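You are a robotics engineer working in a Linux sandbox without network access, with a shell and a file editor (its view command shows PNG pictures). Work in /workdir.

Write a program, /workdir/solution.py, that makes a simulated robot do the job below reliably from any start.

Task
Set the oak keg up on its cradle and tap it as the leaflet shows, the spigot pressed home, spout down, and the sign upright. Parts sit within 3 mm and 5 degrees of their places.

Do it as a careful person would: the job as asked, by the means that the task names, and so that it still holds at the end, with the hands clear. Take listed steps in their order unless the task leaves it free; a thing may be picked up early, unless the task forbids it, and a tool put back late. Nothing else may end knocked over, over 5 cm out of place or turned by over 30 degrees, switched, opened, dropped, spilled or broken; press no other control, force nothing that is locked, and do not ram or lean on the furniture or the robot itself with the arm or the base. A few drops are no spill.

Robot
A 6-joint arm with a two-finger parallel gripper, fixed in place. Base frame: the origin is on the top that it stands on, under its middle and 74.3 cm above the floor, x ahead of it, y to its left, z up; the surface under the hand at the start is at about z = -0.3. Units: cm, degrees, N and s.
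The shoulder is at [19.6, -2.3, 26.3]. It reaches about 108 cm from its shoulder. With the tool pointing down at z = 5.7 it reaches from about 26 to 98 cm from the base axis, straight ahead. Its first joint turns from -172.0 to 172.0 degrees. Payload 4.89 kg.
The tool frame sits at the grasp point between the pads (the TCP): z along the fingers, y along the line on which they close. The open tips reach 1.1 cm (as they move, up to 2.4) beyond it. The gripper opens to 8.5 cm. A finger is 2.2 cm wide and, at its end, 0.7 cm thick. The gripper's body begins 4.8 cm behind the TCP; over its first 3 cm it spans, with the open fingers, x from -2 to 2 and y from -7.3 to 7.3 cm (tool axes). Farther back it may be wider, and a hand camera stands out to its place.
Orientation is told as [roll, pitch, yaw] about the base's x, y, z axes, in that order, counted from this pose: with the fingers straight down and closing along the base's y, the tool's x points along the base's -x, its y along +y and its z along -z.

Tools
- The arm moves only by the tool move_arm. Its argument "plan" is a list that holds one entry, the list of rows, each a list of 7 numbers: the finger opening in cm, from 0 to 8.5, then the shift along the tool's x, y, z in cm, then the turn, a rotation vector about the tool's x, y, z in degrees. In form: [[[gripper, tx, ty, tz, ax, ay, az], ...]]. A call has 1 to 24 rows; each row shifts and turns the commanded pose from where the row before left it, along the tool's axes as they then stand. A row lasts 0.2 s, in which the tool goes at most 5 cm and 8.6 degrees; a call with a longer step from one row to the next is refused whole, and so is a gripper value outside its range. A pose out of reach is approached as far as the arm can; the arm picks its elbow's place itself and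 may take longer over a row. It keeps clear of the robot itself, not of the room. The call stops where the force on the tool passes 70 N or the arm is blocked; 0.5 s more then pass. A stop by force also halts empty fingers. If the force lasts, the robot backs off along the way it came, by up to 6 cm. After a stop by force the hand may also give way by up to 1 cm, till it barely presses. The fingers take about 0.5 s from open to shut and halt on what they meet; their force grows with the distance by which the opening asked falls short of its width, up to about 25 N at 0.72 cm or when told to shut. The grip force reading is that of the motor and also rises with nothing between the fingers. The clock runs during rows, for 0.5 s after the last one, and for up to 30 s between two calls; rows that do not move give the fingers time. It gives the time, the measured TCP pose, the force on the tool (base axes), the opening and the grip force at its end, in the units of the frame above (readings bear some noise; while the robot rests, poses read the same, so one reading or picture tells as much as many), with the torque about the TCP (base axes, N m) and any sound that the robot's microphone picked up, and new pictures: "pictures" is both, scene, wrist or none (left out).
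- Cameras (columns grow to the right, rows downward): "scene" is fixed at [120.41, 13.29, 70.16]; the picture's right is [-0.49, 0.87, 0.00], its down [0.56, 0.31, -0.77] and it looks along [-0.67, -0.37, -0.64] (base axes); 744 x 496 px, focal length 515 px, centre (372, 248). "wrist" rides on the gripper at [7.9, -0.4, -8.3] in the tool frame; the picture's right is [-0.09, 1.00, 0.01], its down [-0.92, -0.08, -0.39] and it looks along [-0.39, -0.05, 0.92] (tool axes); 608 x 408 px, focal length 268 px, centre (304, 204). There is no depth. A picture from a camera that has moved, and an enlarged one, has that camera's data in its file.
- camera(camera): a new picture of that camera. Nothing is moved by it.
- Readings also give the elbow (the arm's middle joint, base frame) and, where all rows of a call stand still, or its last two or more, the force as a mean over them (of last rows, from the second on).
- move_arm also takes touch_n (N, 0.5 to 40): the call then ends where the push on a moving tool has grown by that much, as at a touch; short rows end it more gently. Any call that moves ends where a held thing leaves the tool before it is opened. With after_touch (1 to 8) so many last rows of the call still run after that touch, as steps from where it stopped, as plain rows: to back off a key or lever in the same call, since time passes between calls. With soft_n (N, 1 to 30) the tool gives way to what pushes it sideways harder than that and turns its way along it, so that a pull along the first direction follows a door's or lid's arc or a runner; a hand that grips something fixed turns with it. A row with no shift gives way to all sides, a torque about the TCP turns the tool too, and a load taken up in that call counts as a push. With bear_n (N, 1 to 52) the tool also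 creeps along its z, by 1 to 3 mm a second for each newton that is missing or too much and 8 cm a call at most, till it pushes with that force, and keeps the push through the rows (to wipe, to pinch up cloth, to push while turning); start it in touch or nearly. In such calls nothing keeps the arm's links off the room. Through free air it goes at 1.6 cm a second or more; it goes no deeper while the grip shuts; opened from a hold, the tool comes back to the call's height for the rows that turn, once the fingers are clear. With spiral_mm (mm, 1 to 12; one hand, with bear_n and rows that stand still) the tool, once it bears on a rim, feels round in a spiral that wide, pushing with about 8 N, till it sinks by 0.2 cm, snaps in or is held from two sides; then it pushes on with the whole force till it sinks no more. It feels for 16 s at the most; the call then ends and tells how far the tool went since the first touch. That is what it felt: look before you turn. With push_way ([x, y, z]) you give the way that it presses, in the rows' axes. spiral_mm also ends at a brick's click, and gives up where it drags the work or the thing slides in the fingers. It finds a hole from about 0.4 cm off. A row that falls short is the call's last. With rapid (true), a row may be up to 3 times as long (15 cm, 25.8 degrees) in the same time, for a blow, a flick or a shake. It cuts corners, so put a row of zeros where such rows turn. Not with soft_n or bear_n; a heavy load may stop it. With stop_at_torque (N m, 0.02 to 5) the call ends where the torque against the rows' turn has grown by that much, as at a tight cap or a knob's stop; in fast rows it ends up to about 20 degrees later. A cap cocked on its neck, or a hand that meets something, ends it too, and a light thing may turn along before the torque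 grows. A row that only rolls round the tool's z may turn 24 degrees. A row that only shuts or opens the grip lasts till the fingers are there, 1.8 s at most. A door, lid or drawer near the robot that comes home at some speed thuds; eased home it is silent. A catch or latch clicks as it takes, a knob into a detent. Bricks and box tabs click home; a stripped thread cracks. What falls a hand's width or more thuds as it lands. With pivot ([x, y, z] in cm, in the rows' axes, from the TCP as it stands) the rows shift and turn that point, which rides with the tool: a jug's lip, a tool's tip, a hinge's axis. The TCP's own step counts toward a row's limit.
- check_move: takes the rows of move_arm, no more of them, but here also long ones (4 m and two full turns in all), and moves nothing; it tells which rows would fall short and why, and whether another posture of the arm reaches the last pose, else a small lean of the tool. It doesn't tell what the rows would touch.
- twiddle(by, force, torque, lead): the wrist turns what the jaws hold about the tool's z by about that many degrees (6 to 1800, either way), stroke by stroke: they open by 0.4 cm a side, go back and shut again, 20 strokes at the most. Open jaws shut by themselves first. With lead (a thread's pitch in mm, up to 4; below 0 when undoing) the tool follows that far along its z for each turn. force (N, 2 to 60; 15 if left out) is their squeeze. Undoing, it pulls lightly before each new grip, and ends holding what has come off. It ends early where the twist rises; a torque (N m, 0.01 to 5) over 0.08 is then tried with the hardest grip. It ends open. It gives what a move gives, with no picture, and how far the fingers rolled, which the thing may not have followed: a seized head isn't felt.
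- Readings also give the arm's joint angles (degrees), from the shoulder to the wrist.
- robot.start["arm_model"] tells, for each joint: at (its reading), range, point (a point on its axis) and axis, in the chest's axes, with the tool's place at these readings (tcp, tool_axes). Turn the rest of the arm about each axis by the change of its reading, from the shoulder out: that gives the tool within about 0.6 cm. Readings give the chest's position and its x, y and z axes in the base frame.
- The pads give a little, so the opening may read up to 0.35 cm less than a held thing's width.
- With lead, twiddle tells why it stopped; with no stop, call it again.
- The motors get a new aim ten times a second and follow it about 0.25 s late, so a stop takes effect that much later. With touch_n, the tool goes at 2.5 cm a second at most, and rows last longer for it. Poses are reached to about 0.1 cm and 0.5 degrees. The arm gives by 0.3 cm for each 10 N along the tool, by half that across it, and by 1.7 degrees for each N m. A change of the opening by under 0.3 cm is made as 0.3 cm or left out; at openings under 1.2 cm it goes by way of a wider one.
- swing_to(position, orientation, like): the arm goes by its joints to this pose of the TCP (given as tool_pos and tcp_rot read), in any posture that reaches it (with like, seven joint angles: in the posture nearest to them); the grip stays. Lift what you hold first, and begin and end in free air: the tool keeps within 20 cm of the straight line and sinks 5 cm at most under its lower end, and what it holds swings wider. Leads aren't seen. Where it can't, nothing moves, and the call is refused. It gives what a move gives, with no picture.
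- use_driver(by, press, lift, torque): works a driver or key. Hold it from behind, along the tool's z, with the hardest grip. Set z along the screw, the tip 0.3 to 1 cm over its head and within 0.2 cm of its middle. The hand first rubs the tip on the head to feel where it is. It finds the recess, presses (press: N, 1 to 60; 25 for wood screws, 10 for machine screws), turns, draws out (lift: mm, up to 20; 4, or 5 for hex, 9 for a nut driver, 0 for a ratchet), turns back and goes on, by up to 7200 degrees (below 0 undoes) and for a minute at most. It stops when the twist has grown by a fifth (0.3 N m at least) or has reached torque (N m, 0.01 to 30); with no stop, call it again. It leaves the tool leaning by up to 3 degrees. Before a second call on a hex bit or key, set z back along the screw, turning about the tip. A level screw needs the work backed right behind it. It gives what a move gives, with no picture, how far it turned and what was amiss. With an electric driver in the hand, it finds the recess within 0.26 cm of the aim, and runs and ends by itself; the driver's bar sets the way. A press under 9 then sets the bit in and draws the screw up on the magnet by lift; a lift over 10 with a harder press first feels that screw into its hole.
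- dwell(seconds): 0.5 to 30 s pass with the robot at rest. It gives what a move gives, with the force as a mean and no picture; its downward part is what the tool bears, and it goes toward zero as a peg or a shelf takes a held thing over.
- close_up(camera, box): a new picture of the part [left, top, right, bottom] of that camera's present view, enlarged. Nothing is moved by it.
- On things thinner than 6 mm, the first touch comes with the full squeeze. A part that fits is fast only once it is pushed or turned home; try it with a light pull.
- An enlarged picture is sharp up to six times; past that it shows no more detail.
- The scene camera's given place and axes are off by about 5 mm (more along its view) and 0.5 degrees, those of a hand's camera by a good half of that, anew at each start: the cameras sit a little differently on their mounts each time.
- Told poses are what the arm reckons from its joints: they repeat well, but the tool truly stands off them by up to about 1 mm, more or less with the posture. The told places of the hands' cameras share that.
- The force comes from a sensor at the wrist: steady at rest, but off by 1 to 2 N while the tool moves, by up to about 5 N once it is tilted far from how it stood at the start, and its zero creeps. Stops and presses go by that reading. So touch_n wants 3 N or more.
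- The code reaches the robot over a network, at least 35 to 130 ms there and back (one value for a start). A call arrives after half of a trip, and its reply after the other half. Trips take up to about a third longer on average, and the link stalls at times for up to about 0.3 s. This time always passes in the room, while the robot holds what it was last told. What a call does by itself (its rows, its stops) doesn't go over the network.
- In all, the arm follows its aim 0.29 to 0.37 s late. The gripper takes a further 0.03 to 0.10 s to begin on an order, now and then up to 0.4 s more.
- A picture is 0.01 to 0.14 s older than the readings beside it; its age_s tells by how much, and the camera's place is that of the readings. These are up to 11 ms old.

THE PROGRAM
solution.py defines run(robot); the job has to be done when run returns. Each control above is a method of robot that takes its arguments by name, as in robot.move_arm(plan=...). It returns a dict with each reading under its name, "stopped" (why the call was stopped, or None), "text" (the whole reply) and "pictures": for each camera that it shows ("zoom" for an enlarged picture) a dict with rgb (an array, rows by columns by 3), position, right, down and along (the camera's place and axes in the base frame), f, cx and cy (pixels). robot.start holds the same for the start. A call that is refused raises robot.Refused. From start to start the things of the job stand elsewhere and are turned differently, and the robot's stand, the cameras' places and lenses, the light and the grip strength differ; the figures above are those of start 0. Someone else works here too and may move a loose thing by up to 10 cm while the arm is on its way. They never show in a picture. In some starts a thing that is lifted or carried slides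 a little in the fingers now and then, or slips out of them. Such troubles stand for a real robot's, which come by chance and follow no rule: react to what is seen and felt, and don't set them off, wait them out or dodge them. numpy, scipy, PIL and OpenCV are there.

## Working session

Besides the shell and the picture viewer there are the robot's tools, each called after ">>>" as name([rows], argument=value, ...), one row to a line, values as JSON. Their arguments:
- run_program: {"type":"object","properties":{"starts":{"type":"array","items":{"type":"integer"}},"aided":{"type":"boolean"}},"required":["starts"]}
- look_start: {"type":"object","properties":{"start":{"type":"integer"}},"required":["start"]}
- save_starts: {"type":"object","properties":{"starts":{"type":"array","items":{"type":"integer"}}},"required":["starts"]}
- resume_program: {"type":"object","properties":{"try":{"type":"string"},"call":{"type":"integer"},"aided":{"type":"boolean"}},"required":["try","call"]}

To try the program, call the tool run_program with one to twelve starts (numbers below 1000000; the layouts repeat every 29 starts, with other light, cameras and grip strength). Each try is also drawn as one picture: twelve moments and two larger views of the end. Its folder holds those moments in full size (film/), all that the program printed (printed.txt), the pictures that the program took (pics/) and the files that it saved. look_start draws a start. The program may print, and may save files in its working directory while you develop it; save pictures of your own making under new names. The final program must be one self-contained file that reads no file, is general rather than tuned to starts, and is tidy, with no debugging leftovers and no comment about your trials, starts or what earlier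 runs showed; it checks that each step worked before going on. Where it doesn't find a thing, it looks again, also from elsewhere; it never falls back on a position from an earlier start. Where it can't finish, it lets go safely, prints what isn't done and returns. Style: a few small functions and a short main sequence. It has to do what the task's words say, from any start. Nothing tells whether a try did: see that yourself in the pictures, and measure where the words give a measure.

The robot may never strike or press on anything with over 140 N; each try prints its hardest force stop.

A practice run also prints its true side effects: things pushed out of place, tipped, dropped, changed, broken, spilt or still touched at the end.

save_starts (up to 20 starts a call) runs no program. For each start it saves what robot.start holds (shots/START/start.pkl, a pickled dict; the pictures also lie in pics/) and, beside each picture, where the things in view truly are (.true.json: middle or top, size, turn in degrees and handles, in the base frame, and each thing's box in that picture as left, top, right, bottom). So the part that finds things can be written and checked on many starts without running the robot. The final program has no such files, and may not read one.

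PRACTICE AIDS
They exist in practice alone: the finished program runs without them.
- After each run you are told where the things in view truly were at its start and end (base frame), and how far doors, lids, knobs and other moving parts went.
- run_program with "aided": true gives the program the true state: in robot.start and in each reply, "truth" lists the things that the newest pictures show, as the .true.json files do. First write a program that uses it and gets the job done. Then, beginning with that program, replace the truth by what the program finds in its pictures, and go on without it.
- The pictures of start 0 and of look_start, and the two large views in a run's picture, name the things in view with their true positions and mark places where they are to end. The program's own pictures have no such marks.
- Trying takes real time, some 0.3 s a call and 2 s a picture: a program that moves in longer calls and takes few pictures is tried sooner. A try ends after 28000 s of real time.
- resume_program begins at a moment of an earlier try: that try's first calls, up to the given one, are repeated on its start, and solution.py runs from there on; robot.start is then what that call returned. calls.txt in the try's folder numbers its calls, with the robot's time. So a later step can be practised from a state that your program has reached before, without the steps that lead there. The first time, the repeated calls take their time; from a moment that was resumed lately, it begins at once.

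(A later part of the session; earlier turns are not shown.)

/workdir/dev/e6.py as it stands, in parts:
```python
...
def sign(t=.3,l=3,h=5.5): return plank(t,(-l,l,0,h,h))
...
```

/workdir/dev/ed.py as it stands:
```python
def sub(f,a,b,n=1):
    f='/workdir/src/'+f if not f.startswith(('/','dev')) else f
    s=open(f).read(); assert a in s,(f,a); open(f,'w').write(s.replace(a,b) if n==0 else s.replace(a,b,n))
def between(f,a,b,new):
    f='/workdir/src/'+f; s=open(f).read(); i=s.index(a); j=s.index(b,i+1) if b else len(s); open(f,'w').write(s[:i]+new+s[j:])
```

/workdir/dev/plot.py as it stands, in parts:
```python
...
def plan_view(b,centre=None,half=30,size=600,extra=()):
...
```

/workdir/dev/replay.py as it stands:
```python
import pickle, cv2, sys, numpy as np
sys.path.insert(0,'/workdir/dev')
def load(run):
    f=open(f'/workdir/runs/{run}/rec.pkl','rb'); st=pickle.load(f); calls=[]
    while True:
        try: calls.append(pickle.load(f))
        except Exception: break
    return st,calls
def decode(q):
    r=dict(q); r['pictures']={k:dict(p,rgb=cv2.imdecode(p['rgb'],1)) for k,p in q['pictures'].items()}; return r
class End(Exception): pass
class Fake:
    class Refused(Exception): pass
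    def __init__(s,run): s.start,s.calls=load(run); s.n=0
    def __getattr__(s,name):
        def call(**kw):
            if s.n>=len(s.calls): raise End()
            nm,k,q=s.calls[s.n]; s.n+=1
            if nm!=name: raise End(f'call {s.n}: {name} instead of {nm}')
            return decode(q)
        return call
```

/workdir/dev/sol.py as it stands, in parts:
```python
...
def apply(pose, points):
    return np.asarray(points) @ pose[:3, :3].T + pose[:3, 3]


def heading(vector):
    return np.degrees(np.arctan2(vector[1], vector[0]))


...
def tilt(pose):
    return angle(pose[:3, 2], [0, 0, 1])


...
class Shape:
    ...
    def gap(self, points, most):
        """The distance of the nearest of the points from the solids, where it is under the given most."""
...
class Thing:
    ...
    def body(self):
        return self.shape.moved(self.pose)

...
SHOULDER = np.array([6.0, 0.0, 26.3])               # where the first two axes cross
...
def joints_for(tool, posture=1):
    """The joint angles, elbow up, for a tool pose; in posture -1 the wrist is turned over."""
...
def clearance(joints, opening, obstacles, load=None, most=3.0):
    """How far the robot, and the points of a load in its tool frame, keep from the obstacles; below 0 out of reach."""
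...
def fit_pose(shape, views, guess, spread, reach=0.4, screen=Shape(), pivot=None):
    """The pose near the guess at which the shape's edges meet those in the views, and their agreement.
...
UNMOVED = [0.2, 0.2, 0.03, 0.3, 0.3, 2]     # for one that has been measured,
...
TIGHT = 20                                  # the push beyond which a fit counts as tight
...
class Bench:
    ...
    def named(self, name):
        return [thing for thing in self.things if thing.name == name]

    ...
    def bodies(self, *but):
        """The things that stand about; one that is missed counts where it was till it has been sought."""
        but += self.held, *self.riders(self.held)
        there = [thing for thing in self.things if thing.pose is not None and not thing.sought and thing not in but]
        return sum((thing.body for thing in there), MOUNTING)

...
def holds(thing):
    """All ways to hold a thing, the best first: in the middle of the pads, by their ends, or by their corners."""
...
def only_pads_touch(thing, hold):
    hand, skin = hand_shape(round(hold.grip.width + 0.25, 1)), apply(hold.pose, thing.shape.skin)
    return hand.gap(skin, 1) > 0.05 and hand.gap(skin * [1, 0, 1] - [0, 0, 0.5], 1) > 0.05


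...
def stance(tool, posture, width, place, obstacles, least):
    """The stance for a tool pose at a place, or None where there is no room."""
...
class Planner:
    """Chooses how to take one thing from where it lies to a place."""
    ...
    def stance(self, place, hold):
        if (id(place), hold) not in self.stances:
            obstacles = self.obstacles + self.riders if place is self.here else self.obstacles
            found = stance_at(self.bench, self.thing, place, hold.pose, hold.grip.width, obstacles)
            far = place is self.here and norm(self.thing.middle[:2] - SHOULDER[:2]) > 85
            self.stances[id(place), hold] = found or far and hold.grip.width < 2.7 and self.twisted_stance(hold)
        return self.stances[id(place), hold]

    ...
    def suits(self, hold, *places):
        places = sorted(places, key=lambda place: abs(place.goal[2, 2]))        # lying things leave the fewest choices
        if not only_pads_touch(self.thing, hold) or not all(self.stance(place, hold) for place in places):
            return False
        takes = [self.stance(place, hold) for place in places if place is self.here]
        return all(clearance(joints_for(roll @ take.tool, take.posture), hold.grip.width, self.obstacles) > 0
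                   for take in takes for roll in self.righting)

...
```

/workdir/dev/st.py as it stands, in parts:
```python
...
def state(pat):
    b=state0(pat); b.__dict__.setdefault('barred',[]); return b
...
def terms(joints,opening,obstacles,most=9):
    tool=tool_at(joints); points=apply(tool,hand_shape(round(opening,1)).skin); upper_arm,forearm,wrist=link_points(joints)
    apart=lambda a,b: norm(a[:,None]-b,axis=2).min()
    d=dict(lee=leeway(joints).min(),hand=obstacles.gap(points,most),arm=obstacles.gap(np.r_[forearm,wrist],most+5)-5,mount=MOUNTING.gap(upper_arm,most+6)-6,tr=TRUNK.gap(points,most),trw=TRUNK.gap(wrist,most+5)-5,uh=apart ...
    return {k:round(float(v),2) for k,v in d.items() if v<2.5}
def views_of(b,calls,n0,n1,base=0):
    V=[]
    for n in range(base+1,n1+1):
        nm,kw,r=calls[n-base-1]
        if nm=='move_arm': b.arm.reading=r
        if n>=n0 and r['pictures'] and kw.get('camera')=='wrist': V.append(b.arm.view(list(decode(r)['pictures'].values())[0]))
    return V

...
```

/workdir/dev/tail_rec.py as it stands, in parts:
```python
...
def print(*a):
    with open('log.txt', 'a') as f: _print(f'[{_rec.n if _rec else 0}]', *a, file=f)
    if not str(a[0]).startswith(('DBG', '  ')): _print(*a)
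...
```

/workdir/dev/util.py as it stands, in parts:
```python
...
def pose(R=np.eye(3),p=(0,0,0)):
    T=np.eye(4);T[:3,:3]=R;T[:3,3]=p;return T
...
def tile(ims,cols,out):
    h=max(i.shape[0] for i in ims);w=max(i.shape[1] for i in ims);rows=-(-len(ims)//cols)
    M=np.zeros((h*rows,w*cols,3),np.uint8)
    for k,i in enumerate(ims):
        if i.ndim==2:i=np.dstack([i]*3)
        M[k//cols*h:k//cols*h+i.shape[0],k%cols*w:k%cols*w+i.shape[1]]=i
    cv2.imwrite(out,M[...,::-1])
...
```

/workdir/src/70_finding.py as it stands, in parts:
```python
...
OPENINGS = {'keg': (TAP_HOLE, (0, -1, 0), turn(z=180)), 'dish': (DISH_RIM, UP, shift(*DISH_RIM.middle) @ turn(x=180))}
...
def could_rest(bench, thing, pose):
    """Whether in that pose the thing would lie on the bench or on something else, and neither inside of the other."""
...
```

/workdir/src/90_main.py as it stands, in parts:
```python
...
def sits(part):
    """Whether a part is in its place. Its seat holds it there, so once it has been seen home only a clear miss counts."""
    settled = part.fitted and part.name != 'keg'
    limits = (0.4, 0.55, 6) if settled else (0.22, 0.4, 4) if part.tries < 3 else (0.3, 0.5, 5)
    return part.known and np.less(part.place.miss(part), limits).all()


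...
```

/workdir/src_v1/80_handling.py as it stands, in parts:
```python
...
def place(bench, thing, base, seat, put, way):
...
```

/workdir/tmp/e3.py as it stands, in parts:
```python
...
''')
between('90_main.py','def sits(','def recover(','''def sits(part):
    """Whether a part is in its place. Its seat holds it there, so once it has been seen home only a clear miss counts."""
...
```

```bash
cd /workdir && cat > dev/t2.py <<'E'
from ed import *
sub('90_main.py',"""    limits = (0.4, 0.55, 6) if settled else (0.22, 0.4, 4) if part.tries < 3 else (0.3, 0.5, 5)
""","""    askew = 2.2 if part.place.push > TIGHT and part.tries < 2 else 4        # a further press sets a tight part straight
    limits = (0.4, 0.55, 6) if settled else (0.22, 0.4, askew) if part.tries < 3 else (0.3, 0.5, 5)
""")
E
./P dev/t2.py && ./build.sh && cat dev/tail_rec.py | sed -n '/state/p' | head; cat > dev/p_unfit.py <<'E'
_as=assemble
def assemble(bench,parts):
    global assemble
    bench.named('bung')[0].fitted=False
    assemble=_as
    _as(bench,parts)
E
echo '{"most":1700,"state":"/workdir/runs/039_start9/state_541_peg.pkl","patch":"/workdir/dev/p_unfit.py","stop":"sign"}' > dev/cfg.json; cat dev/tail_rec.py | tail -45
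```

```text
# ---- dev: state dumps and resume
    _pk.dump(bench, open(f'state_{_rec.n}_{tag}.pkl', 'wb')); a.robot = r
        bench.__dict__.update(_pk.load(open(_cfg['state'], 'rb')).__dict__); bench.arm.robot = _rec; bench.arm.heard = ''
        _rec.n = int(_cfg['state'].split('_')[-2])
            _pk.dump((name, kw, q), s.f)
            if r.get('stopped') and 'as much as was asked' not in r['stopped']: print(f'  STOP {r["stopped"]}')
            for k in r:
                if 'sound' in k or 'heard' in k: print(f'  SOUND {k}: {r[k]}')
            return r
        return call
_print = print
_rec = None
def print(*a):
    with open('log.txt', 'a') as f: _print(f'[{_rec.n if _rec else 0}]', *a, file=f)
    if not str(a[0]).startswith(('DBG', '  ')): _print(*a)
def run(robot):
    global _rec
    np.set_printoptions(precision=3, suppress=True, linewidth=200); cv2.setNumThreads(1)
    _rec = _Rec(robot); t = _tm.time()
    try: _run(_rec)
    except _Done: pass
    except Exception: print(_tb.format_exc(-3))
    print('real %.0f s, robot %.0f s, cpu %.0f' % (_tm.time() - t, _rec.busy, _tm.process_time())); _rec.f.close()

# ---- dev: state dumps and resume
import json as _js
_cfg = _js.load(open('/workdir/dev/cfg.json'))
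def _dump(bench, tag):
    a = bench.arm; r = a.robot; a.robot = None
    import sys; sys.modules.setdefault(Bench.__module__, type(sys)('m')).__dict__.update({k: globals()[k] for k in ('Bench', 'Arm', 'Thing', 'Shape', 'View', 'Grip', 'Place')})
    _pk.dump(bench, open(f'state_{_rec.n}_{tag}.pkl', 'wb')); a.robot = r
_survey, _advance = survey, advance
def survey(bench):
    if _rec.start['time_s'] > 0:
        import sys; sys.modules.setdefault(Bench.__module__, type(sys)('m')).__dict__.update({k: globals()[k] for k in ('Bench', 'Arm', 'Thing', 'Shape', 'View', 'Grip', 'Place')})
        bench.__dict__.update(_pk.load(open(_cfg['state'], 'rb')).__dict__); bench.arm.robot = _rec; bench.arm.heard = ''
        _rec.n = int(_cfg['state'].split('_')[-2])
        for t in bench.things:
            if t.name != 'leaflet': t.__dict__.update({k: v for k, v in Thing(t.name, bench.scale).__dict__.items() if k not in t.__dict__ or k in ('shape', 'grips', 'rests')})
    else:
        _survey(bench)
class _Done(BaseException): pass
def advance(bench, part):
    for t in bench.things: t.views = []
    _dump(bench, part.name)
    if part.name == _cfg.get('stop') or _rec.n > _cfg.get('most', 900): raise _Done()
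    print('DBG ====', part.name, part.known and np.round(part.place.miss(part), 2))
    _advance(bench, part)
if _cfg.get('patch'): exec(open(_cfg['patch']).read())
```

>>> resume_program(try="039_start9", call=541, aided=true)

```text
start 9: the program ran to its end; ended at 938 s after 71 calls; force stops 0; side effects: none; picture: runs/040_start9/film.png
truly, at the start (base frame, cm): cradle rail middle [76.8, -25.1, 1.2], turned -114.0 degrees; cradle saddle middle [49.2, -25.7, 1.9], turned -6.0 degrees; cradle rail middle [85.2, -43.9, 1.2], turned -36.0 degrees; cradle saddle middle [100.1, -19.1, 1.9], turned 147.0 degrees; small oak keg middle [38.9, 7.6, 6.8], turned -43.0 degrees; spigot handle middle [58.9, 6.8, 1.2], turned -30.0 degrees; wooden bung middle [29.3, 24.4, 0.5], turned -24.0 degrees; vent peg middle [65.0, -37.5, 0.9], turned -42.0 degrees; copper drip dish middle [40.9, -6.1, 0.4], turned -47.0 degrees; chalk sign middle [92.4, -28.2, 2.3], turned -43.0 degrees; wooden spigot middle [79.3, -10.4, 2.3], turned -43.0 degrees; keg leaflet middle [76.9, 12.8, 12.1], turned -43.0 degrees
truly, at the end (base frame, cm): cradle rail middle [61.0, -11.5, 1.9], turned -133.0 degrees; cradle saddle middle [55.1, -11.8, 3.7], turned -43.0 degrees; cradle rail middle [54.9, -5.8, 1.9], turned 47.0 degrees; cradle saddle middle [60.8, -5.6, 3.7], turned 137.0 degrees; small oak keg middle [58.0, -8.7, 10.5], turned -43.0 degrees; spigot handle middle [50.8, -16.3, 8.5], turned 137.0 degrees; wooden bung middle [58.0, -8.7, 17.6], turned 54.0 degrees; vent peg middle [58.1, -8.7, 18.9], turned -153.0 degrees; copper drip dish middle [50.8, -16.3, 1.2], turned -120.0 degrees; chalk sign middle [92.4, -28.2, 2.3], turned -43.0 degrees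; wooden spigot middle [52.3, -14.8, 6.3], turned -43.0 degrees; keg leaflet middle [76.9, 12.8, 12.1], turned -43.0 degrees
real 148 s, robot 143 s, cpu 6
```

```bash
cd /workdir && W=110 ./L 040_start9 | grep -v "register\|step\|hold\|base" | head -20
```

```text
[541] ==== bung [0.03 0.15 3.54]
[557] also keg [0.02 0.02 -0.09 0.03 -0.03 -0.03] 0.85
[557] seen bung [-0.03 0.02 -0.1 0.72 1.7 0.01] 0.92
[557] ==== peg [-17.01 34.57 2.04]
[562] before peg [0.01 -0.01 -0.01 -0.17 -0.24 -0.01] 0.87 lean 0 cost 15 0
[564] grip 1.29 1.3 [-0.2 0.44 0.87] None
[577] over [-0.06 -0. 2.22 -0.1 -0.09 -0.] [-0.4 0.1 0.4]
[580] over [0.04 -0.06 1.79 -0.1 -0.09 -0.] [-0.3 0.1 -0.2]
[612] also keg [-0.01 0.01 0. 0.08 -0.02 -0.02] 0.88
[612] also bung [-0. -0. 0. -0.08 0.25 -0.01] 0.86
[612] seen peg [-0.03 0.04 0.34 0.23 -0.02 -0.01] 0.83
[612] inspected peg [-0.04 0.02 0.06 0.09 0.07 -0.]
[612] real 148 s, robot 143 s, cpu 6
```

```bash
cd /workdir && cat dev/p_slips.py; echo '{"most":1700,"patch":"/workdir/dev/p_slips.py","seed":77,"slips":3,"names":["rail","saddle","dish","keg","spigot","handle","bung","peg","sign"]}' > dev/cfg.json; du -sh runs; df -h /workdir | tail -1
```

```text
# practice: let chosen parts fall once, somewhere along their carry
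_follow, _carry, _assemble = Arm.follow, carry, assemble
_S = {'parts': []}
def assemble(bench, parts):
    if 'rng' not in _S:
        _S['rng'] = rng = np.random.default_rng(int(abs(bench.board.pose[0, 3])) + _cfg.get('seed', 0))
        pool = [p for p in parts if not p.fitted and p.name in _cfg.get('names', p.name)]
        _S['parts'] = [pool[i] for i in rng.permutation(len(pool))[:_cfg.get('slips', 3)]]
    _assemble(bench, parts)
def carry(bench, place):
    if bench.held in _S['parts']:
        _S['parts'].remove(bench.held); _S['now'] = _S['rng'].uniform(0.15, 0.9)
    try: return _carry(bench, place)
    finally: _S.pop('now', 0)
def _f(arm, poses, **o):
    if 'now' not in _S: return _follow(arm, poses, **o)
    k = int(_S.pop('now') * len(poses)); r = _follow(arm, poses[:k], **o)
    if r: return r
    arm.opening = min(arm.width + 1.2, 8.5); _follow(arm, poses[k:k + 1] * 3); arm.set_opening(0)
    return 'left'
Arm.follow = _f
13G	runs
/dev/vda        252G   15G   67G  18% /
```

>>> run_program(starts=[33,36,37,39,42,47], aided=true)

```text
start 33: the program ran to its end; ended at 1219 s after 816 calls; force stops 0; side effects: none; picture: runs/041_start33/film.png
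truly, at the start (base frame, cm): cradle rail middle [40.2, 2.6, 1.3], turned 84.0 degrees; cradle saddle middle [27.4, -29.1, 2.0], turned -179.0 degrees; cradle rail middle [32.7, -45.9, 1.3], turned -3.0 degrees; cradle saddle middle [31.6, -13.5, 2.0], turned -175.0 degrees; small oak keg middle [78.0, -16.6, 7.0], turned -173.0 degrees; spigot handle middle [48.5, -17.0, 2.1], turned 70.0 degrees; wooden bung middle [103.6, -20.1, 0.7], turned 76.0 degrees; vent peg middle [39.8, -21.7, 1.0], turned -76.0 degrees; copper drip dish middle [90.7, -27.7, 0.6], turned -51.0 degrees; chalk sign middle [16.2, -34.5, 2.4], turned -173.0 degrees; wooden spigot middle [38.2, -35.9, 2.4], turned -173.0 degrees; keg leaflet middle [65.2, -47.2, 11.7], turned -169.0 degrees
truly, at the end (base frame, cm): cradle rail middle [49.1, -21.2, 2.1], turned -83.0 degrees; cradle saddle middle [52.8, -16.4, 3.9], turned 7.0 degrees; cradle rail middle [57.5, -20.1, 2.1], turned -83.0 degrees; cradle saddle middle [53.8, -24.9, 3.9], turned -173.0 degrees; small oak keg middle [53.3, -20.6, 10.8], turned -173.0 degrees; spigot handle middle [52.1, -10.1, 8.7], turned -172.0 degrees; wooden bung middle [53.4, -20.7, 17.9], turned -164.0 degrees; vent peg middle [53.4, -20.7, 19.2], turned -5.0 degrees; copper drip dish middle [52.0, -10.1, 1.3], turned -163.0 degrees; chalk sign middle [45.4, -9.5, 2.8], turned 7.0 degrees; wooden spigot middle [52.3, -12.2, 6.5], turned -173.0 degrees
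the handle has slipped out
the rail has slipped out
the rail has slipped out
the saddle has slipped out
The keg is set up and tapped.
real 1081 s, robot 871 s, cpu 149

start 36: the program ran to its end; ended at 1503 s after 1004 calls; force stops 0; side effects: none; picture: runs/041_start36/film.png
truly, at the start (base frame, cm): cradle rail middle [29.4, -33.0, 1.2], turned -10.0 degrees; cradle saddle middle [52.7, -13.6, 1.8], turned -161.0 degrees; cradle rail middle [32.2, -13.6, 1.2], turned -169.0 degrees; cradle saddle middle [20.1, -59.2, 1.8], turned 159.0 degrees; small oak keg middle [74.1, -36.0, 6.8], turned 175.0 degrees; spigot handle middle [26.1, -53.6, 1.2], turned 57.0 degrees; wooden bung middle [60.1, -47.6, 0.5], turned 97.0 degrees; vent peg middle [6.5, -35.7, 0.9], turned 52.0 degrees; copper drip dish middle [75.5, -17.3, 0.4], turned -75.0 degrees; chalk sign middle [10.0, -40.3, 2.2], turned 175.0 degrees; wooden spigot middle [31.1, -46.4, 2.2], turned 175.0 degrees; keg leaflet middle [52.9, -63.4, 12.2], turned 167.0 degrees
truly, at the end (base frame, cm): cradle rail middle [45.0, -34.4, 1.9], turned -95.0 degrees; cradle saddle middle [49.6, -30.5, 3.7], turned 175.0 degrees; cradle rail middle [53.4, -35.1, 1.9], turned 85.0 degrees; cradle saddle middle [48.8, -39.0, 3.7], turned -5.0 degrees; small oak keg middle [49.2, -34.7, 10.5], turned 175.0 degrees; spigot handle middle [50.2, -24.3, 8.4], turned -5.0 degrees; wooden bung middle [49.3, -34.7, 17.5], turned 13.0 degrees; vent peg middle [49.3, -34.7, 18.8], turned -117.0 degrees; copper drip dish middle [50.1, -24.2, 1.2], turned -147.0 degrees; chalk sign middle [43.9, -22.2, 2.6], turned 175.0 degrees; wooden spigot middle [50.0, -26.4, 6.3], turned 175.0 degrees
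the rail has slipped out
the saddle has slipped out
the saddle has slipped out
the saddle has slid too far in the fingers
the saddle has slipped out
the peg has slipped out
the sign has slipped out
The keg is set up and tapped.
real 1409 s, robot 1110 s, cpu 237

start 37: the program ran to its end; ended at 1807 s after 1101 calls; force stops 0; side effects: none; picture: runs/041_start37/film.png
truly, at the start (base frame, cm): cradle rail middle [65.5, -40.8, 1.8], turned -115.0 degrees; cradle saddle middle [39.8, -29.4, 2.5], turned -71.0 degrees; cradle rail middle [19.4, -32.5, 1.8], turned 18.0 degrees; cradle saddle middle [29.4, -48.5, 2.5], turned 135.0 degrees; small oak keg middle [31.4, 16.8, 7.7], turned -84.0 degrees; spigot handle middle [53.9, -33.3, 1.8], turned -35.0 degrees; vent peg middle [46.7, -51.8, 1.5], turned -96.0 degrees; copper drip dish middle [45.1, 7.0, 1.0], turned 93.0 degrees; chalk sign middle [48.1, -45.3, 2.9], turned -84.0 degrees; wooden spigot middle [50.0, -23.1, 2.9], turned -84.0 degrees
truly, at the end (base frame, cm): cradle rail middle [34.7, -3.6, 2.6], turned -174.0 degrees; cradle saddle middle [30.8, -8.5, 4.5], turned 96.0 degrees; cradle rail middle [35.7, -12.4, 2.6], turned 6.0 degrees; cradle saddle middle [39.7, -7.6, 4.5], turned -84.0 degrees; small oak keg middle [35.3, -8.0, 11.7], turned -84.0 degrees; spigot handle middle [24.3, -9.2, 9.5], turned -84.0 degrees; wooden bung middle [35.3, -8.1, 19.1], turned 173.0 degrees; vent peg middle [35.3, -8.1, 20.5], turned -81.0 degrees; copper drip dish middle [24.0, -9.2, 1.8], turned 82.0 degrees; chalk sign middle [23.3, -16.0, 3.3], turned -84.0 degrees; wooden spigot middle [26.4, -8.9, 7.2], turned -84.0 degrees; keg leaflet middle [63.3, -4.5,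 12.7], turned -78.0 degrees
the saddle has slipped out
the fingers did not get the saddle
the fingers did not get the saddle
the fingers did not get the saddle
the saddle has slipped out
the spigot is not where it was
the spigot has slipped out
the spigot has slipped out
the handle did not go in
the handle has slid too far in the fingers
the handle has slid too far in the fingers
The keg is set up and tapped.
real 1725 s, robot 1268 s, cpu 392

start 39: the program ran to its end; ended at 960 s after 531 calls; force stops 0; side effects: none; picture: runs/041_start39/film.png
truly, at the start (base frame, cm): cradle rail middle [98.5, -7.7, 1.6], turned 5.0 degrees; cradle saddle middle [61.8, -39.4, 2.3], turned 91.0 degrees; cradle rail middle [78.0, -35.7, 1.6], turned -34.0 degrees; cradle saddle middle [106.0, -25.1, 2.3], turned 66.0 degrees; small oak keg middle [40.2, 7.9, 7.3], turned -41.0 degrees; spigot handle middle [87.1, -10.2, 1.6], turned 39.0 degrees; wooden bung middle [30.0, 17.9, 0.9], turned -124.0 degrees; vent peg middle [68.4, 2.3, 1.3], turned -78.0 degrees; copper drip dish middle [38.0, -13.0, 0.8], turned -98.0 degrees; chalk sign middle [95.0, -25.7, 2.7], turned -41.0 degrees; wooden spigot middle [81.2, -8.4, 2.7], turned -41.0 degrees; keg leaflet middle [74.1, 19.2, 12.5], turned -46.0 degrees
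truly, at the end (base frame, cm): cradle rail middle [94.5, -12.8, 0.4], turned -16.0 degrees; cradle saddle middle [61.8, -39.4, 2.3], turned 91.0 degrees; cradle rail middle [78.0, -35.7, 1.6], turned -34.0 degrees; cradle saddle middle [106.0, -25.1, 2.3], turned 66.0 degrees; small oak keg middle [40.2, 7.9, 7.3], turned -41.0 degrees; spigot handle middle [84.0, -5.8, 0.5], turned 0.0 degrees; wooden bung middle [30.0, 17.9, 0.9], turned -124.0 degrees; vent peg middle [68.4, 2.3, 1.3], turned -78.0 degrees; copper drip dish middle [38.0, -13.0, 0.8], turned -98.0 degrees; chalk sign middle [95.0, -25.7, 2.7], turned -41.0 degrees; wooden spigot middle [81.2, -8.4, 2.7], turned -41.0 degrees; keg leaflet middle [74.1, 19.2, 12.5], turned -46.0 degrees
the rail has slipped out
the rail was not found
Not fitted: rail, rail, saddle, saddle, dish, keg, spigot, handle, bung, peg, sign
real 858 s, robot 535 s, cpu 250

start 42: the program ran to its end; ended at 753 s after 472 calls; force stops 0; side effects: none; picture: runs/041_start42/film.png
truly, at the start (base frame, cm): cradle rail middle [33.8, -39.5, 1.1], turned -135.0 degrees; cradle saddle middle [23.9, -21.5, 1.8], turned -155.0 degrees; cradle rail middle [59.9, -6.2, 1.1], turned -130.0 degrees; cradle saddle middle [31.7, -8.3, 1.8], turned -12.0 degrees; small oak keg middle [68.0, 18.2, 6.8], turned -141.0 degrees; spigot handle middle [20.9, -3.3, 1.2], turned 30.0 degrees; wooden bung middle [81.2, 13.6, 0.5], turned -160.0 degrees; vent peg middle [12.8, -24.4, 0.9], turned -76.0 degrees; copper drip dish middle [80.4, 32.1, 0.4], turned 94.0 degrees; chalk sign middle [25.2, -29.8, 2.2], turned -141.0 degrees; wooden spigot middle [44.6, -19.4, 2.2], turned -141.0 degrees; keg leaflet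 middle [67.6, -19.7, 12.5], turned -143.0 degrees
truly, at the end (base frame, cm): small oak keg middle [78.4, 26.3, 4.3], turned 37.0 degrees; copper drip dish middle [42.6, 9.7, 1.1], turned 37.0 degrees; wooden spigot middle [45.4, -18.4, 2.1], turned -108.0 degrees
the arm was stopped: left
the dish is not where it was
the keg is not where it was
no grip takes the keg to its place
Not fitted: keg, spigot, handle, bung, peg, sign
real 608 s, robot 439 s, cpu 119

start 47: the program ran to its end; ended at 640 s after 416 calls; force stops 0; side effects: none; picture: runs/041_start47/film.png
truly, at the start (base frame, cm): cradle rail middle [16.5, -61.9, 1.8], turned -157.0 degrees; cradle saddle middle [36.6, -18.2, 2.5], turned 160.0 degrees; cradle rail middle [23.6, -36.4, 1.8], turned 97.0 degrees; cradle saddle middle [12.5, -31.0, 2.5], turned -12.0 degrees; small oak keg middle [68.6, -40.8, 7.7], turned 174.0 degrees; spigot handle middle [-2.4, -30.3, 1.9], turned 109.0 degrees; wooden bung middle [60.4, -29.2, 1.1], turned 168.0 degrees; vent peg middle [16.8, -19.7, 1.5], turned -114.0 degrees; copper drip dish middle [83.2, -21.6, 1.0], turned -54.0 degrees; chalk sign middle [4.4, -44.1, 2.9], turned 174.0 degrees; wooden spigot middle [25.7, -50.7, 2.9], turned 174.0 degrees; keg leaflet middle [55.3, -62.9, 12.4], turned 176.0 degrees
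truly, at the end (base frame, cm): cradle rail middle [39.3, -38.7, 2.6], turned -96.0 degrees; cradle saddle middle [44.2, -34.9, 4.5], turned 174.0 degrees; cradle rail middle [48.0, -39.8, 2.6], turned 84.0 degrees; cradle saddle middle [43.3, -43.6, 4.5], turned -6.0 degrees; small oak keg middle [69.7, -42.5, 5.9], turned -4.0 degrees; spigot handle middle [-2.4, -30.3, 1.9], turned 109.0 degrees; wooden bung middle [60.4, -29.2, 1.1], turned 168.0 degrees; vent peg middle [16.8, -19.7, 1.5], turned -114.0 degrees; copper drip dish middle [44.7, -28.5, 1.8], turned -2.0 degrees; wooden spigot middle [25.7, -50.7, 2.9], turned 174.0 degrees; keg leaflet middle [55.3, -62.9, 12.4], turned 176.0 degrees
the arm was stopped: left
the keg has slipped out
there is no way to the keg
no grip takes the keg to its place
Not fitted: keg, spigot, handle, bung, peg, sign
real 539 s, robot 385 s, cpu 103
```

```bash
cd /workdir && W=110 ./L 041_start39 | sed -n '/==== rail/,$p' | grep -v "register\|neigh" | head -24; echo; for s in 42 47; do W=110 ./L 041_start$s | sed -n '/==== keg/,$p' | grep -v "register\|neigh\|final" | head -24; echo; done
```

```text
[160] ==== rail [-0.87 42.06 44.76]
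[165] before rail [-0.04 -0.04 -0.1 -0.05 -0. -0.01] 0.91 lean 10 cost 19 0
[167] grip 1.32 1.31 [0.38 -0.59 -0.18] None
[170] hold [-0.02 0.02 -0.09 0.2 0.07 -0.22] 0.77 0.85 0.81
[173] SOUND heard: thud
[174] the rail has slipped out
[180] seen rail [-0.21 0.12 -0.05 2.67 0.73 -1.63] 0.13
[202] found rail [8] 0 [94.56 -12.76 0.42] 90.5
[202] tumbled rail 0.28 [94.05 -15.04 1.94] 167.1
[208] seen rail [0.09 0.05 0.03 1.77 -1.59 -1.74] 0.09
[256] found rail [2] 0 [94.55 -12.75 0.51] 89.7
[256] tumbled rail 0.19 [93.29 -15.12 1.5] 165.6
[262] seen rail [0.07 0.12 -0.03 3.64 1.11 -1.34] 0.11
[262] ==== rail False
[269] seen rail [-0.06 -0. -0.04 2.34 0.86 -1.76] 0.08
[291] found rail [6] 0 [94.56 -12.75 0.4] 90.6
[291] tumbled rail 0.03 [78.13 -4.1 2.14] 178.6
[297] seen rail [0.16 -0. 0.17 3.59 -1.08 -1.61] 0.1
[345] found rail [2] 0 [94.56 -12.79 0.57] 89.9
[345] tumbled rail 0.25 [93.34 -15.42 2.27] 174.7
[351] seen rail [0.04 -0.01 0.08 -1.93 -0.49 -0.58] 0.11
[375] found rail [4] 0 [94.54 -12.75 0.41] 90.2
[375] tumbled rail 0.29 [93.73 -14.95 3.43] 173.4
[381] seen rail [0.06 0.02 -0.14 1.7 4.3 -0.88] 0.11

[419] ==== keg [1.05 25.38 1.43]
[425] before keg [0.22 -0.2 -0.67 0.03 -0.06 0.78] 0.08 lean 1 cost 15 0
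[425] the keg is not where it was
[433] neck 0.07 0.05
[433] seen keg [0.12 -0.53 0.6 -2.65 1.31 -1.45] 0.08
[456] neck 0.9 0.08
[463] necks [(0, 0.83), (5, 0.78), (15, 0.32), (20, 0.32), (30, 0.31), (330, 0.38), (335, 0.37), (340, 0.32), 
[463] found keg [2] 0.9 [78.34 26.29 4.3] 113.1
[466] opening 0.11764705882352941
[470] ==== keg [0.82 38.75 113.29]
[470] no grip takes the keg to its place
[472] Not fitted: keg, spigot, handle, bung, peg, sign
[472] real 608 s, robot 439 s, cpu 119

[359] ==== keg [1.1 25.42 1.37]
[364] before keg [0.11 -0.05 0.03 0.15 0.07 0.08] 0.89 lean 1 cost 15 0
[366] grip 3.85 3.9 [1.08 -1.64 0.76] None
[369] hold [0.01 -0.03 0.03 -0. -0.03 0.03] 0.84 0.89 0.89
[372] SOUND heard: thud
[373] the keg has slipped out
[381] neck 0.08 0.09
[381] seen keg [0.22 0.21 0.35 0.84 -2.79 1.51] 0.08
[404] neck 0.72 0.08
[411] necks [(200, 0.34), (210, 0.41), (215, 0.54), (220, 0.61), (225, 0.85), (230, 0.82), (235, 0.42), (240, 
[411] found keg [4] 0.88 [69.64 -42.47 5.82] 111.6
[414] opening 0.7058823529411765
[414] ==== keg [0.43 26.83 111.59]
[414] there is no way to the keg
[414] ==== keg [0.43 26.83 111.59]
[414] no grip takes the keg to its place
[416] Not fitted: keg, spigot, handle, bung, peg, sign
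[416] real 539 s, robot 385 s, cpu 103
```

```bash
cd /workdir && cat > dev/t2.py <<'E'
from ed import *
between('70_finding.py','def could_rest','def distinct','''def could_rest(bench, thing, pose):
    """Whether in that pose the thing would lie on the bench or on something else, and inside of nothing that is there."""
    def clashes(other):
        depths = (thing.shape.gap(apply(inv(pose) @ other.pose, other.shape.skin), 1) if other.name != 'keg' else 0,
                  other.body.gap(middle, 1))
        return min(depths) < -0.35 and fit_pose(other.shape, thing.views, other.pose, UNMOVED, 0.2)[1] > 0.3

    skin, middle, loose = apply(pose, thing.shape.skin), apply(pose, [thing.shape.middle]), bench.loose()
    height = skin[:, 2].min() - bench.level
    return (height > -0.5 and min(height, bench.bodies(thing).gap(skin, 1)) < 0.9
            and bench.bodies(thing, *bench.named('dish'), *[one for one in loose if one.name != 'keg']).gap(middle, 1) > -0.35
            and not any(clashes(other) for other in loose if other is not thing and other.name not in OPENINGS))


''')
between('70_finding.py','def could_rest','def distinct','''def could_rest(bench, thing, pose):
    """Whether in that pose the thing would lie on the bench or on something else, and neither inside of the other.
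    A light part counts only if the thing's views still show it: it may have been knocked away."""
    def clashes(other):
        depth = min(thing.shape.gap(apply(inv(pose) @ other.pose, other.shape.skin), 1), other.body.gap(middle, 1))
        return depth < -0.35 and fit_pose(other.shape, thing.views, other.pose, UNMOVED, 0.2)[1] > 0.3

    skin, middle = apply(pose, thing.shape.skin), apply(pose, [thing.shape.middle])
    light = [other for other in bench.loose() if other is not thing and other.name not in OPENINGS]
    height = skin[:, 2].min() - bench.level
    return (height > -0.5 and min(height, bench.bodies(thing).gap(skin, 1)) < 0.9 and not any(map(clashes, light))
            and bench.bodies(thing, *light, *bench.named('dish')).gap(middle, 1) > -0.35)


''')
E
./P dev/t2.py; ./build.sh; cat dev/plot.py | head -20; cat > dev/t1.py <<'E'
from st import *
from plot import *
b=state('041_start39/state_160*'); calls=load('041_start39')[1]
r=b.named('rail')[0]; h=b.named('handle')[0]
for n in 202,256,291,345,375:
    r.views=views_of(b,calls,n-5,n); print(len(r.views),fit_pose(h.shape,r.views,h.pose,UNMOVED,0.2)[1])
E
./P dev/t1.py; cat dev/nogrip.py
```

```text
from st import *
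def plan_view(b,centre=None,half=30,size=600,extra=()):
    im=np.full((size,size,3),40,np.uint8); c=b.top[:3,3] if centre is None else centre
    f=lambda P:((np.array(P)[:,:2]-c[:2])*[1,-1]/half/2*size+size/2).astype(np.int32)
    for s in MOUNTING.solids: cv2.polylines(im,[cv2.convexHull(f(s))],True,(120,120,120))
    for t in b.things:
        if t.pose is None: continue
        for s in t.body.solids: cv2.polylines(im,[cv2.convexHull(f(s))],True,(255,200,80) if t.grips and not t.fitted else (150,200,255))
    for e in extra:
        for s in e.solids: cv2.polylines(im,[cv2.convexHull(f(s))],True,(255,0,255))
    cv2.line(im,tuple(f([c])[0].tolist()),tuple(f([SHOULDER])[0].tolist()),(0,120,0))
    return im
2 0.1542098856390496
2 0.15387598826121052
2 0.09254503592659792
2 0.09103570097525468
2 0.1553005962848242
# nogrip.py names starts n : the share of fallen poses that no hold takes
from plan_falls import *
from plot import plan_view
from util import tile
def fallen(b,th,rng):
    while True:
        k=rng.choice(np.arange(1,len(th.rests)),p=np.r_[3,np.ones(len(th.rests)-2)]/(len(th.rests)+1))
        if abs(tilt(th.rests[k])-130)<1: continue
        p=th.was[:3,3]+rng.random()*(th.place.goal[:3,3]-th.was[:3,3])+rng.normal(size=3)*5
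        pose=shift(*p[:2],b.level)@turn(z=rng.random()*360)@th.rests[k]; d=slanted(rng.random()*360,90)*0.1; O=b.bodies(th)
        for i in range(150):
            q=shift(*d*i)@pose
            if b.board.body.gap(apply(q,[th.shape.middle])*[1,1,0]+b.board.middle*UP,1)<0: q=shift(z=1.6*b.scale+0.02)@q
            if O.gap(apply(q,th.shape.skin),2)>0.01:
                if abs((inv(b.top)@q)[1,3])<25 and not O.hides(q[:3,3]+[0,0,900],apply(q,th.shape.corners),-0.7).any(): return q,k
                break
if __name__=='__main__':
  ims=[]
  for name in sys.argv[1].split(','):
    bad=[];n=0;t=time.time()
    for s in eval(sys.argv[2]):
        b,th=setup(s,name); rng=np.random.default_rng(s)
        for i in range(int(sys.argv[3])):
            th.pose,k=fallen(b,th,rng); P=Planner(b,th); n+=1
            if not any(P.suits(h,P.here) for h in holds(th)) and not ('shove_plan' in globals() and shove_plan(b,th)):
                bad.append(f'{s}.{i}r{k}'); im=plan_view(b,th.middle,12,250,[th.body]); cv2.putText(im,f'{name} {bad[-1]}',(3,14),0,.5,(255,255,255)); ims.append(im)
        holds.cache_clear(); only_pads_touch.cache_clear()
    print(name,len(bad),'of',n,*bad,f'{time.time()-t:.0f}s',flush=True)
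  if ims: tile(ims[:35],7,'/workdir/tmp/'+(sys.argv[4:] or ['a'])[0]+'.png')
```

```bash
cd /workdir && cat > dev/t1.py <<'E'
from st import *
from plot import *
from util import tile
ims=[]
for pat in '041_start42/state_470*','041_start47/state_414*':
    b=state(pat); b.barred=[]; k=b.named('keg')[0]; P=Planner(b,k)
    H=[h for h in holds(k) if only_pads_touch(k,h)]
    A=[h for h in H if P.stance(P.here,h)]; B=[h for h in A if P.suits(h,P.here)]; C=[h for h in B if P.stance(k.place,h)]
    print(len(holds(k)),len(H),len(A),len(B),len(C), 'neck dir',k.pose[:3,2],'from shoulder',k.middle-SHOULDER)
    print(sorted({(round(heading(h.grip.frame[:3,0])),round(180-tilt(inv(h.pose)))) for h in A}))
    ims.append(plan_view(b,k.middle,35,500,[k.body]))
tile(ims,2,'/workdir/tmp/a.png')
E
./P dev/t1.py; cat dev/plan_falls.py | head -30
```

```text
6912 3839 124 0 0 neck dir [ 0.769  0.504 -0.393] from shoulder [ 72.343  26.289 -22.   ]
[(-45, 90), (-45, 100), (-30, 90), (-30, 100), (-15, 90), (-15, 100), (-15, 110), (0, 100), (0, 110), (0, 120), (15, 100), (15, 110), (30, 100)]
6912 3786 156 2 2 neck dir [ 0.922 -0.122 -0.368] from shoulder [ 63.641 -42.472 -20.483]
[(-60, 90), (-45, 70), (-45, 80), (-45, 90), (-45, 100), (-30, 80), (-30, 90), (-30, 100), (-15, 90), (-15, 100), (-15, 110), (0, 90), (0, 100), (0, 110), (0, 120), (15, 100), (15, 110)]
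# plan_falls.py name starts... : can a fallen part be brought to its place?
from plan_all import *
import plan_all
def setup(s,name):
    b=from_truth(s)
    for nm,base,seat,entry,*how in STEPS:
        place=Place(b.named(base)[0],scaled(seat,b.scale),entry*b.scale,*how)
        L=[o for o in b.named(nm) if not o.fitted]
        if not L: b.things.append(Thing(nm,b.scale,place.goal)); L=b.things[-1:]
        th=L[0]; th.place=place; th.home=th.pose if KINDS[nm].holder else None; th.was=th.pose
        if nm==name and len(L)==1: return b,th
        th.pose=place.goal; th.fitted=True
def rest_no(th,pose): return int(np.argmin([norm(r[2,:3]-pose[2,:3]) if th.repeat else abs(r[2,2]-pose[2,2]) for r in th.rests]))
if __name__=='__main__':
  for name in sys.argv[1].split(','):
    for k in range(len(Thing(name,1).rests)):
        out=[]; t=time.time()
        if k==0 and not KINDS[name].stands: continue
        for s in map(int,sys.argv[2:]):
            b,th=setup(s,name); rng=np.random.default_rng(s+100*k)
            while True:
                p=th.was[:3,3]+rng.random()*(th.place.goal[:3,3]-th.was[:3,3])+rng.normal(size=3)*5
                th.pose=shift(*p[:2],b.top[2,3])@turn(z=rng.random()*360)@th.rests[k]
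                if b.bodies(th).gap(apply(th.pose,th.shape.skin),2)>0.5 and abs((inv(b.top)@th.pose)[1,3])<25: break
            path=''
            for i in range(6):
                plan=Planner(b,th).next_move([th.place])
                if not plan: path+='NONE'; break
                hold,take,place=plan
                if place is th.place: path+=f'G({hold.cost:.0f})'; break
```

View /workdir/tmp/a.png

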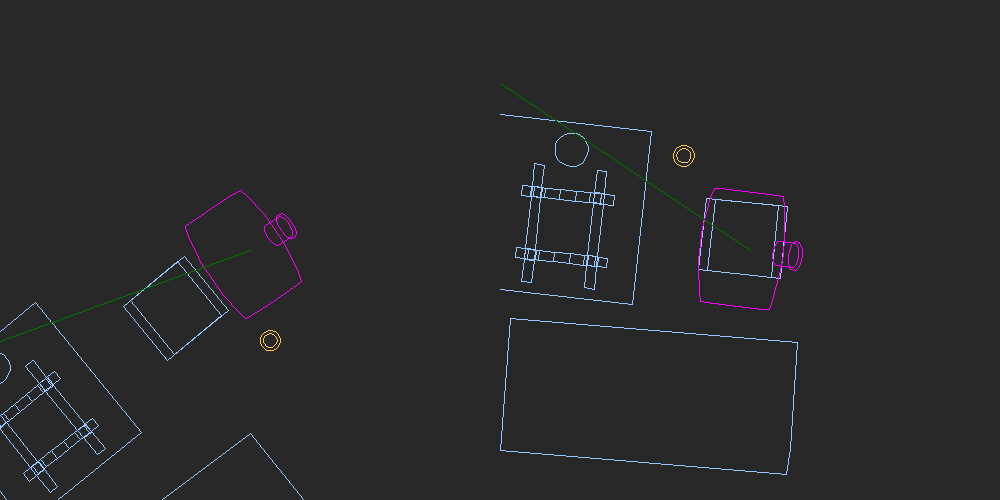

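```bash
cd /workdir && cat > dev/t1.py <<'E'
from st import *
for pat in '041_start42/state_470*','041_start47/state_414*':
    b=state(pat); b.barred=[]; k=b.named('keg')[0]; P=Planner(b,k); seen=set()
    for h in holds(k):
        key=(round(heading(h.grip.frame[:3,0])),round(180-tilt(inv(h.pose))),np.sign(inv(h.pose)[2,0]))
        if key in seen or key[0] not in (0,-30) or key[1]>100 or not only_pads_touch(k,h): continue
        t=P.stance(P.here,h)
        if t:
            seen.add(key); js=[joints_for(r@t.tool,t.posture) for r in P.righting]; i=np.argmin([clearance(j,h.grip.width,P.obstacles) for j in js])
            print(*key,i,js[i].round(),terms(js[i],h.grip.width,P.obstacles))
    print()
E
./P dev/t1.py; grep -l "keg has slipped" runs/*/log.txt | while read f; do echo $f $(grep -c . $f) $(grep "==== keg" $f | sed 's/.*====//' | tr -s ' ' | tr '\n' ' ') $(tail -2 $f | head -1); done
```

```text
0 100 -1.0 0 [ -0.  77.  85. 264.  59.   6.] {'hand': -1.02, 'arm': -8.83}
0 100 1.0 0 [  -0.   77.   85.  264.   59. -174.] {'lee': -2.83, 'arm': -8.83}
-30 100 -1.0 0 [ 14.  77.  85. 263. 102.  -2.] {'hand': -0.52, 'arm': -9.05}
-30 90 -1.0 0 [ 14.  71.  93. 254. 102.  -0.] {'hand': 0.96, 'arm': -4.71}
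-30 90 1.0 0 [ 14.  71.  93. 254. 102. 180.] {'lee': -9.0, 'arm': -4.71}
-30 100 1.0 0 [ 14.  77.  85. 263. 102. 178.] {'lee': -6.82, 'arm': -9.05}

0 100 -1.0 0 [-59.  76.  82. 263.  41.  12.] {'hand': 0.84, 'arm': -7.41}
0 90 -1.0 0 [-59.  69.  91. 250.  40.   0.] {'hand': 1.8, 'arm': -5.05}
0 90 1.0 0 [-59.  69.  91. 250.  40. 180.] {'lee': -9.0, 'hand': 1.8, 'arm': -5.05}
0 100 1.0 0 [ -59.   76.   82.  263.   41. -168.] {'hand': 0.87, 'arm': -7.41}
-30 90 -1.0 0 [-46.  68.  97. 255.  82.   0.] {'hand': 1.72, 'arm': -5.05}
-30 80 -1.0 0 [-46.  62. 102. 244.  83.  -1.] {'arm': -3.65}
-30 80 1.0 0 [-46.  62. 102. 244.  83. 179.] {'lee': -7.69, 'arm': -3.65}
-30 90 1.0 0 [-46.  68.  97. 255.  82. 180.] {'lee': -9.0, 'arm': -5.05}
-30 100 1.0 0 [ -46.   74.   91.  265.   82. -179.] {'lee': -7.67, 'hand': 2.17, 'arm': -7.83}
-30 100 -1.0 0 [-46.  74.  92. 266.  82.   1.] {'lee': 2.2, 'hand': 0.43, 'arm': -7.89}

runs/022_start5/log.txt 161 keg [ 25.34 38.79 179.99] keg [ 20.83 35.19 136.68] keg False [665] Not fitted: keg, spigot, handle, bung, peg, sign
runs/030_start10/log.txt 192 keg [25.28 25.32 1.57] keg False [791] Not fitted: keg, spigot, handle, bung, peg, sign
runs/030_start19/log.txt 134 keg [25.37 25.4 1.36] keg [ 16.43 29.68 177.7 ] [389] Not fitted: keg, spigot, handle, bung, peg, sign
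runs/030_start3/log.txt 302 keg [25.38 25.41 1.55] keg [ 0.63 3.19 21.38] keg [0.31 0.39 0.69] [729] The keg is set up and tapped.
runs/030_start7/log.txt 160 keg [25.37 25.4 1.58] keg False [660] Not fitted: keg, spigot, handle, bung, peg, sign
runs/034_start11/log.txt 254 keg [ 30.3 -25.1 6.6] 26 keg [ 30.2 -25.1 6.6] 1 keg [ 24.3 -34.1 5.8] 90 keg [ 30.2 -25.1 6.6] 1 keg [ 26.7 -34.6 5.8] 67 keg [ 26.7 -34.6 5.8] 67 keg [ 30.1 -25.1 6.6] 1 keg [ 31. -35. 5.8] 0 keg [ 30.2 -25.1 6.6] 2 [821] DBG ==== keg [ 30.2 -25.1 6.6] 2
runs/034_start12/log.txt 245 keg [ 63.4 -34. 5.4] 5 keg [ 73.5 -32.1 6.1] 2 keg [ 63.4 -31.3 5.4] 50 keg [ 73.5 -32.1 6.1] 2 keg [ 96.1 -24.5 5.4] 18 keg [101. -23.4 5.4] 18 keg [104.8 -23.8 5.4] 1 keg [ 73.5 -32. 6.1] 2 keg [ 48.4 -32.8 10.2] 6 keg [ 73.5 -32.1 6.1] 2 [813] DBG ==== keg [ 73.5 -32.1 6.1] 2
runs/034_start13/log.txt 245 keg [62.5 9.9 4.8] 25 keg [68.1 18.1 5.4] 1 keg [39.4 29.7 4.8] 111 keg [58. 19.5 4.8] 28 keg [68.1 18.1 5.5] 2 keg [61.3 11.2 4.8] 63 keg [68.1 18.1 5.5] 1 keg [60.7 10.6 4.7] 65 keg [68. 18.2 5.5] 2 [812] DBG ==== keg [68. 18.2 5.5] 2
runs/034_start15/log.txt 257 keg [ 47.6 -36.6 10.3] 4 keg [ 72.7 -37.2 6.3] 3 keg [ 47.5 -36.6 10.3] 6 keg [ 72.7 -37.1 6.3] 2 keg [ 72.5 -39.5 6.3] 88 keg [ 72.5 -39.7 6.3] 91 keg [ 72.7 -36.9 6.3] 1 keg [ 72.6 -37.3 6.3] 22 keg [ 72.5 -38.1 6.3] 18 keg [ 72.6 -37.4 6.3] 6 keg [ 72.7 -37.2 6.3] 2 [757] DBG ==== keg [ 72.7 -37.2 6.3] 2
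runs/034_start16/log.txt 222 keg [68.7 23.7 4.5] 67 keg [75.2 32.5 5.3] 4 keg [58.4 13.8 9. ] 0 keg [75.2 32.5 5.3] 2 keg [70.7 23.8 4.6] 68 keg [75.2 32.5 5.3] 2 keg [69.6 22.8 4.6] 86 keg [75.2 32.5 5.3] 3 [676] DBG ==== keg [75.2 32.5 5.3] 3
runs/034_start17/log.txt 219 keg [ 29.1 -51.5 9.8] 0 keg [ 29.9 -26.5 6.1] 2 keg [ 29.1 -51.5 9.8] 0 keg [ 30.3 -26.5 6.1] 2 keg [ 29.1 -51.6 9.9] 4 keg [ 30.2 -26.5 6.1] 2 keg [ 27.7 -34.4 5.4] 48 keg [ 30.1 -26.6 6.3] 2 [634] DBG ==== keg [ 30.1 -26.6 6.3] 2
runs/041_start47/log.txt 144 keg [ 1.1 25.42 1.37] keg [ 0.43 26.83 111.59] keg [ 0.43 26.83 111.59] [416] Not fitted: keg, spigot, handle, bung, peg, sign
```

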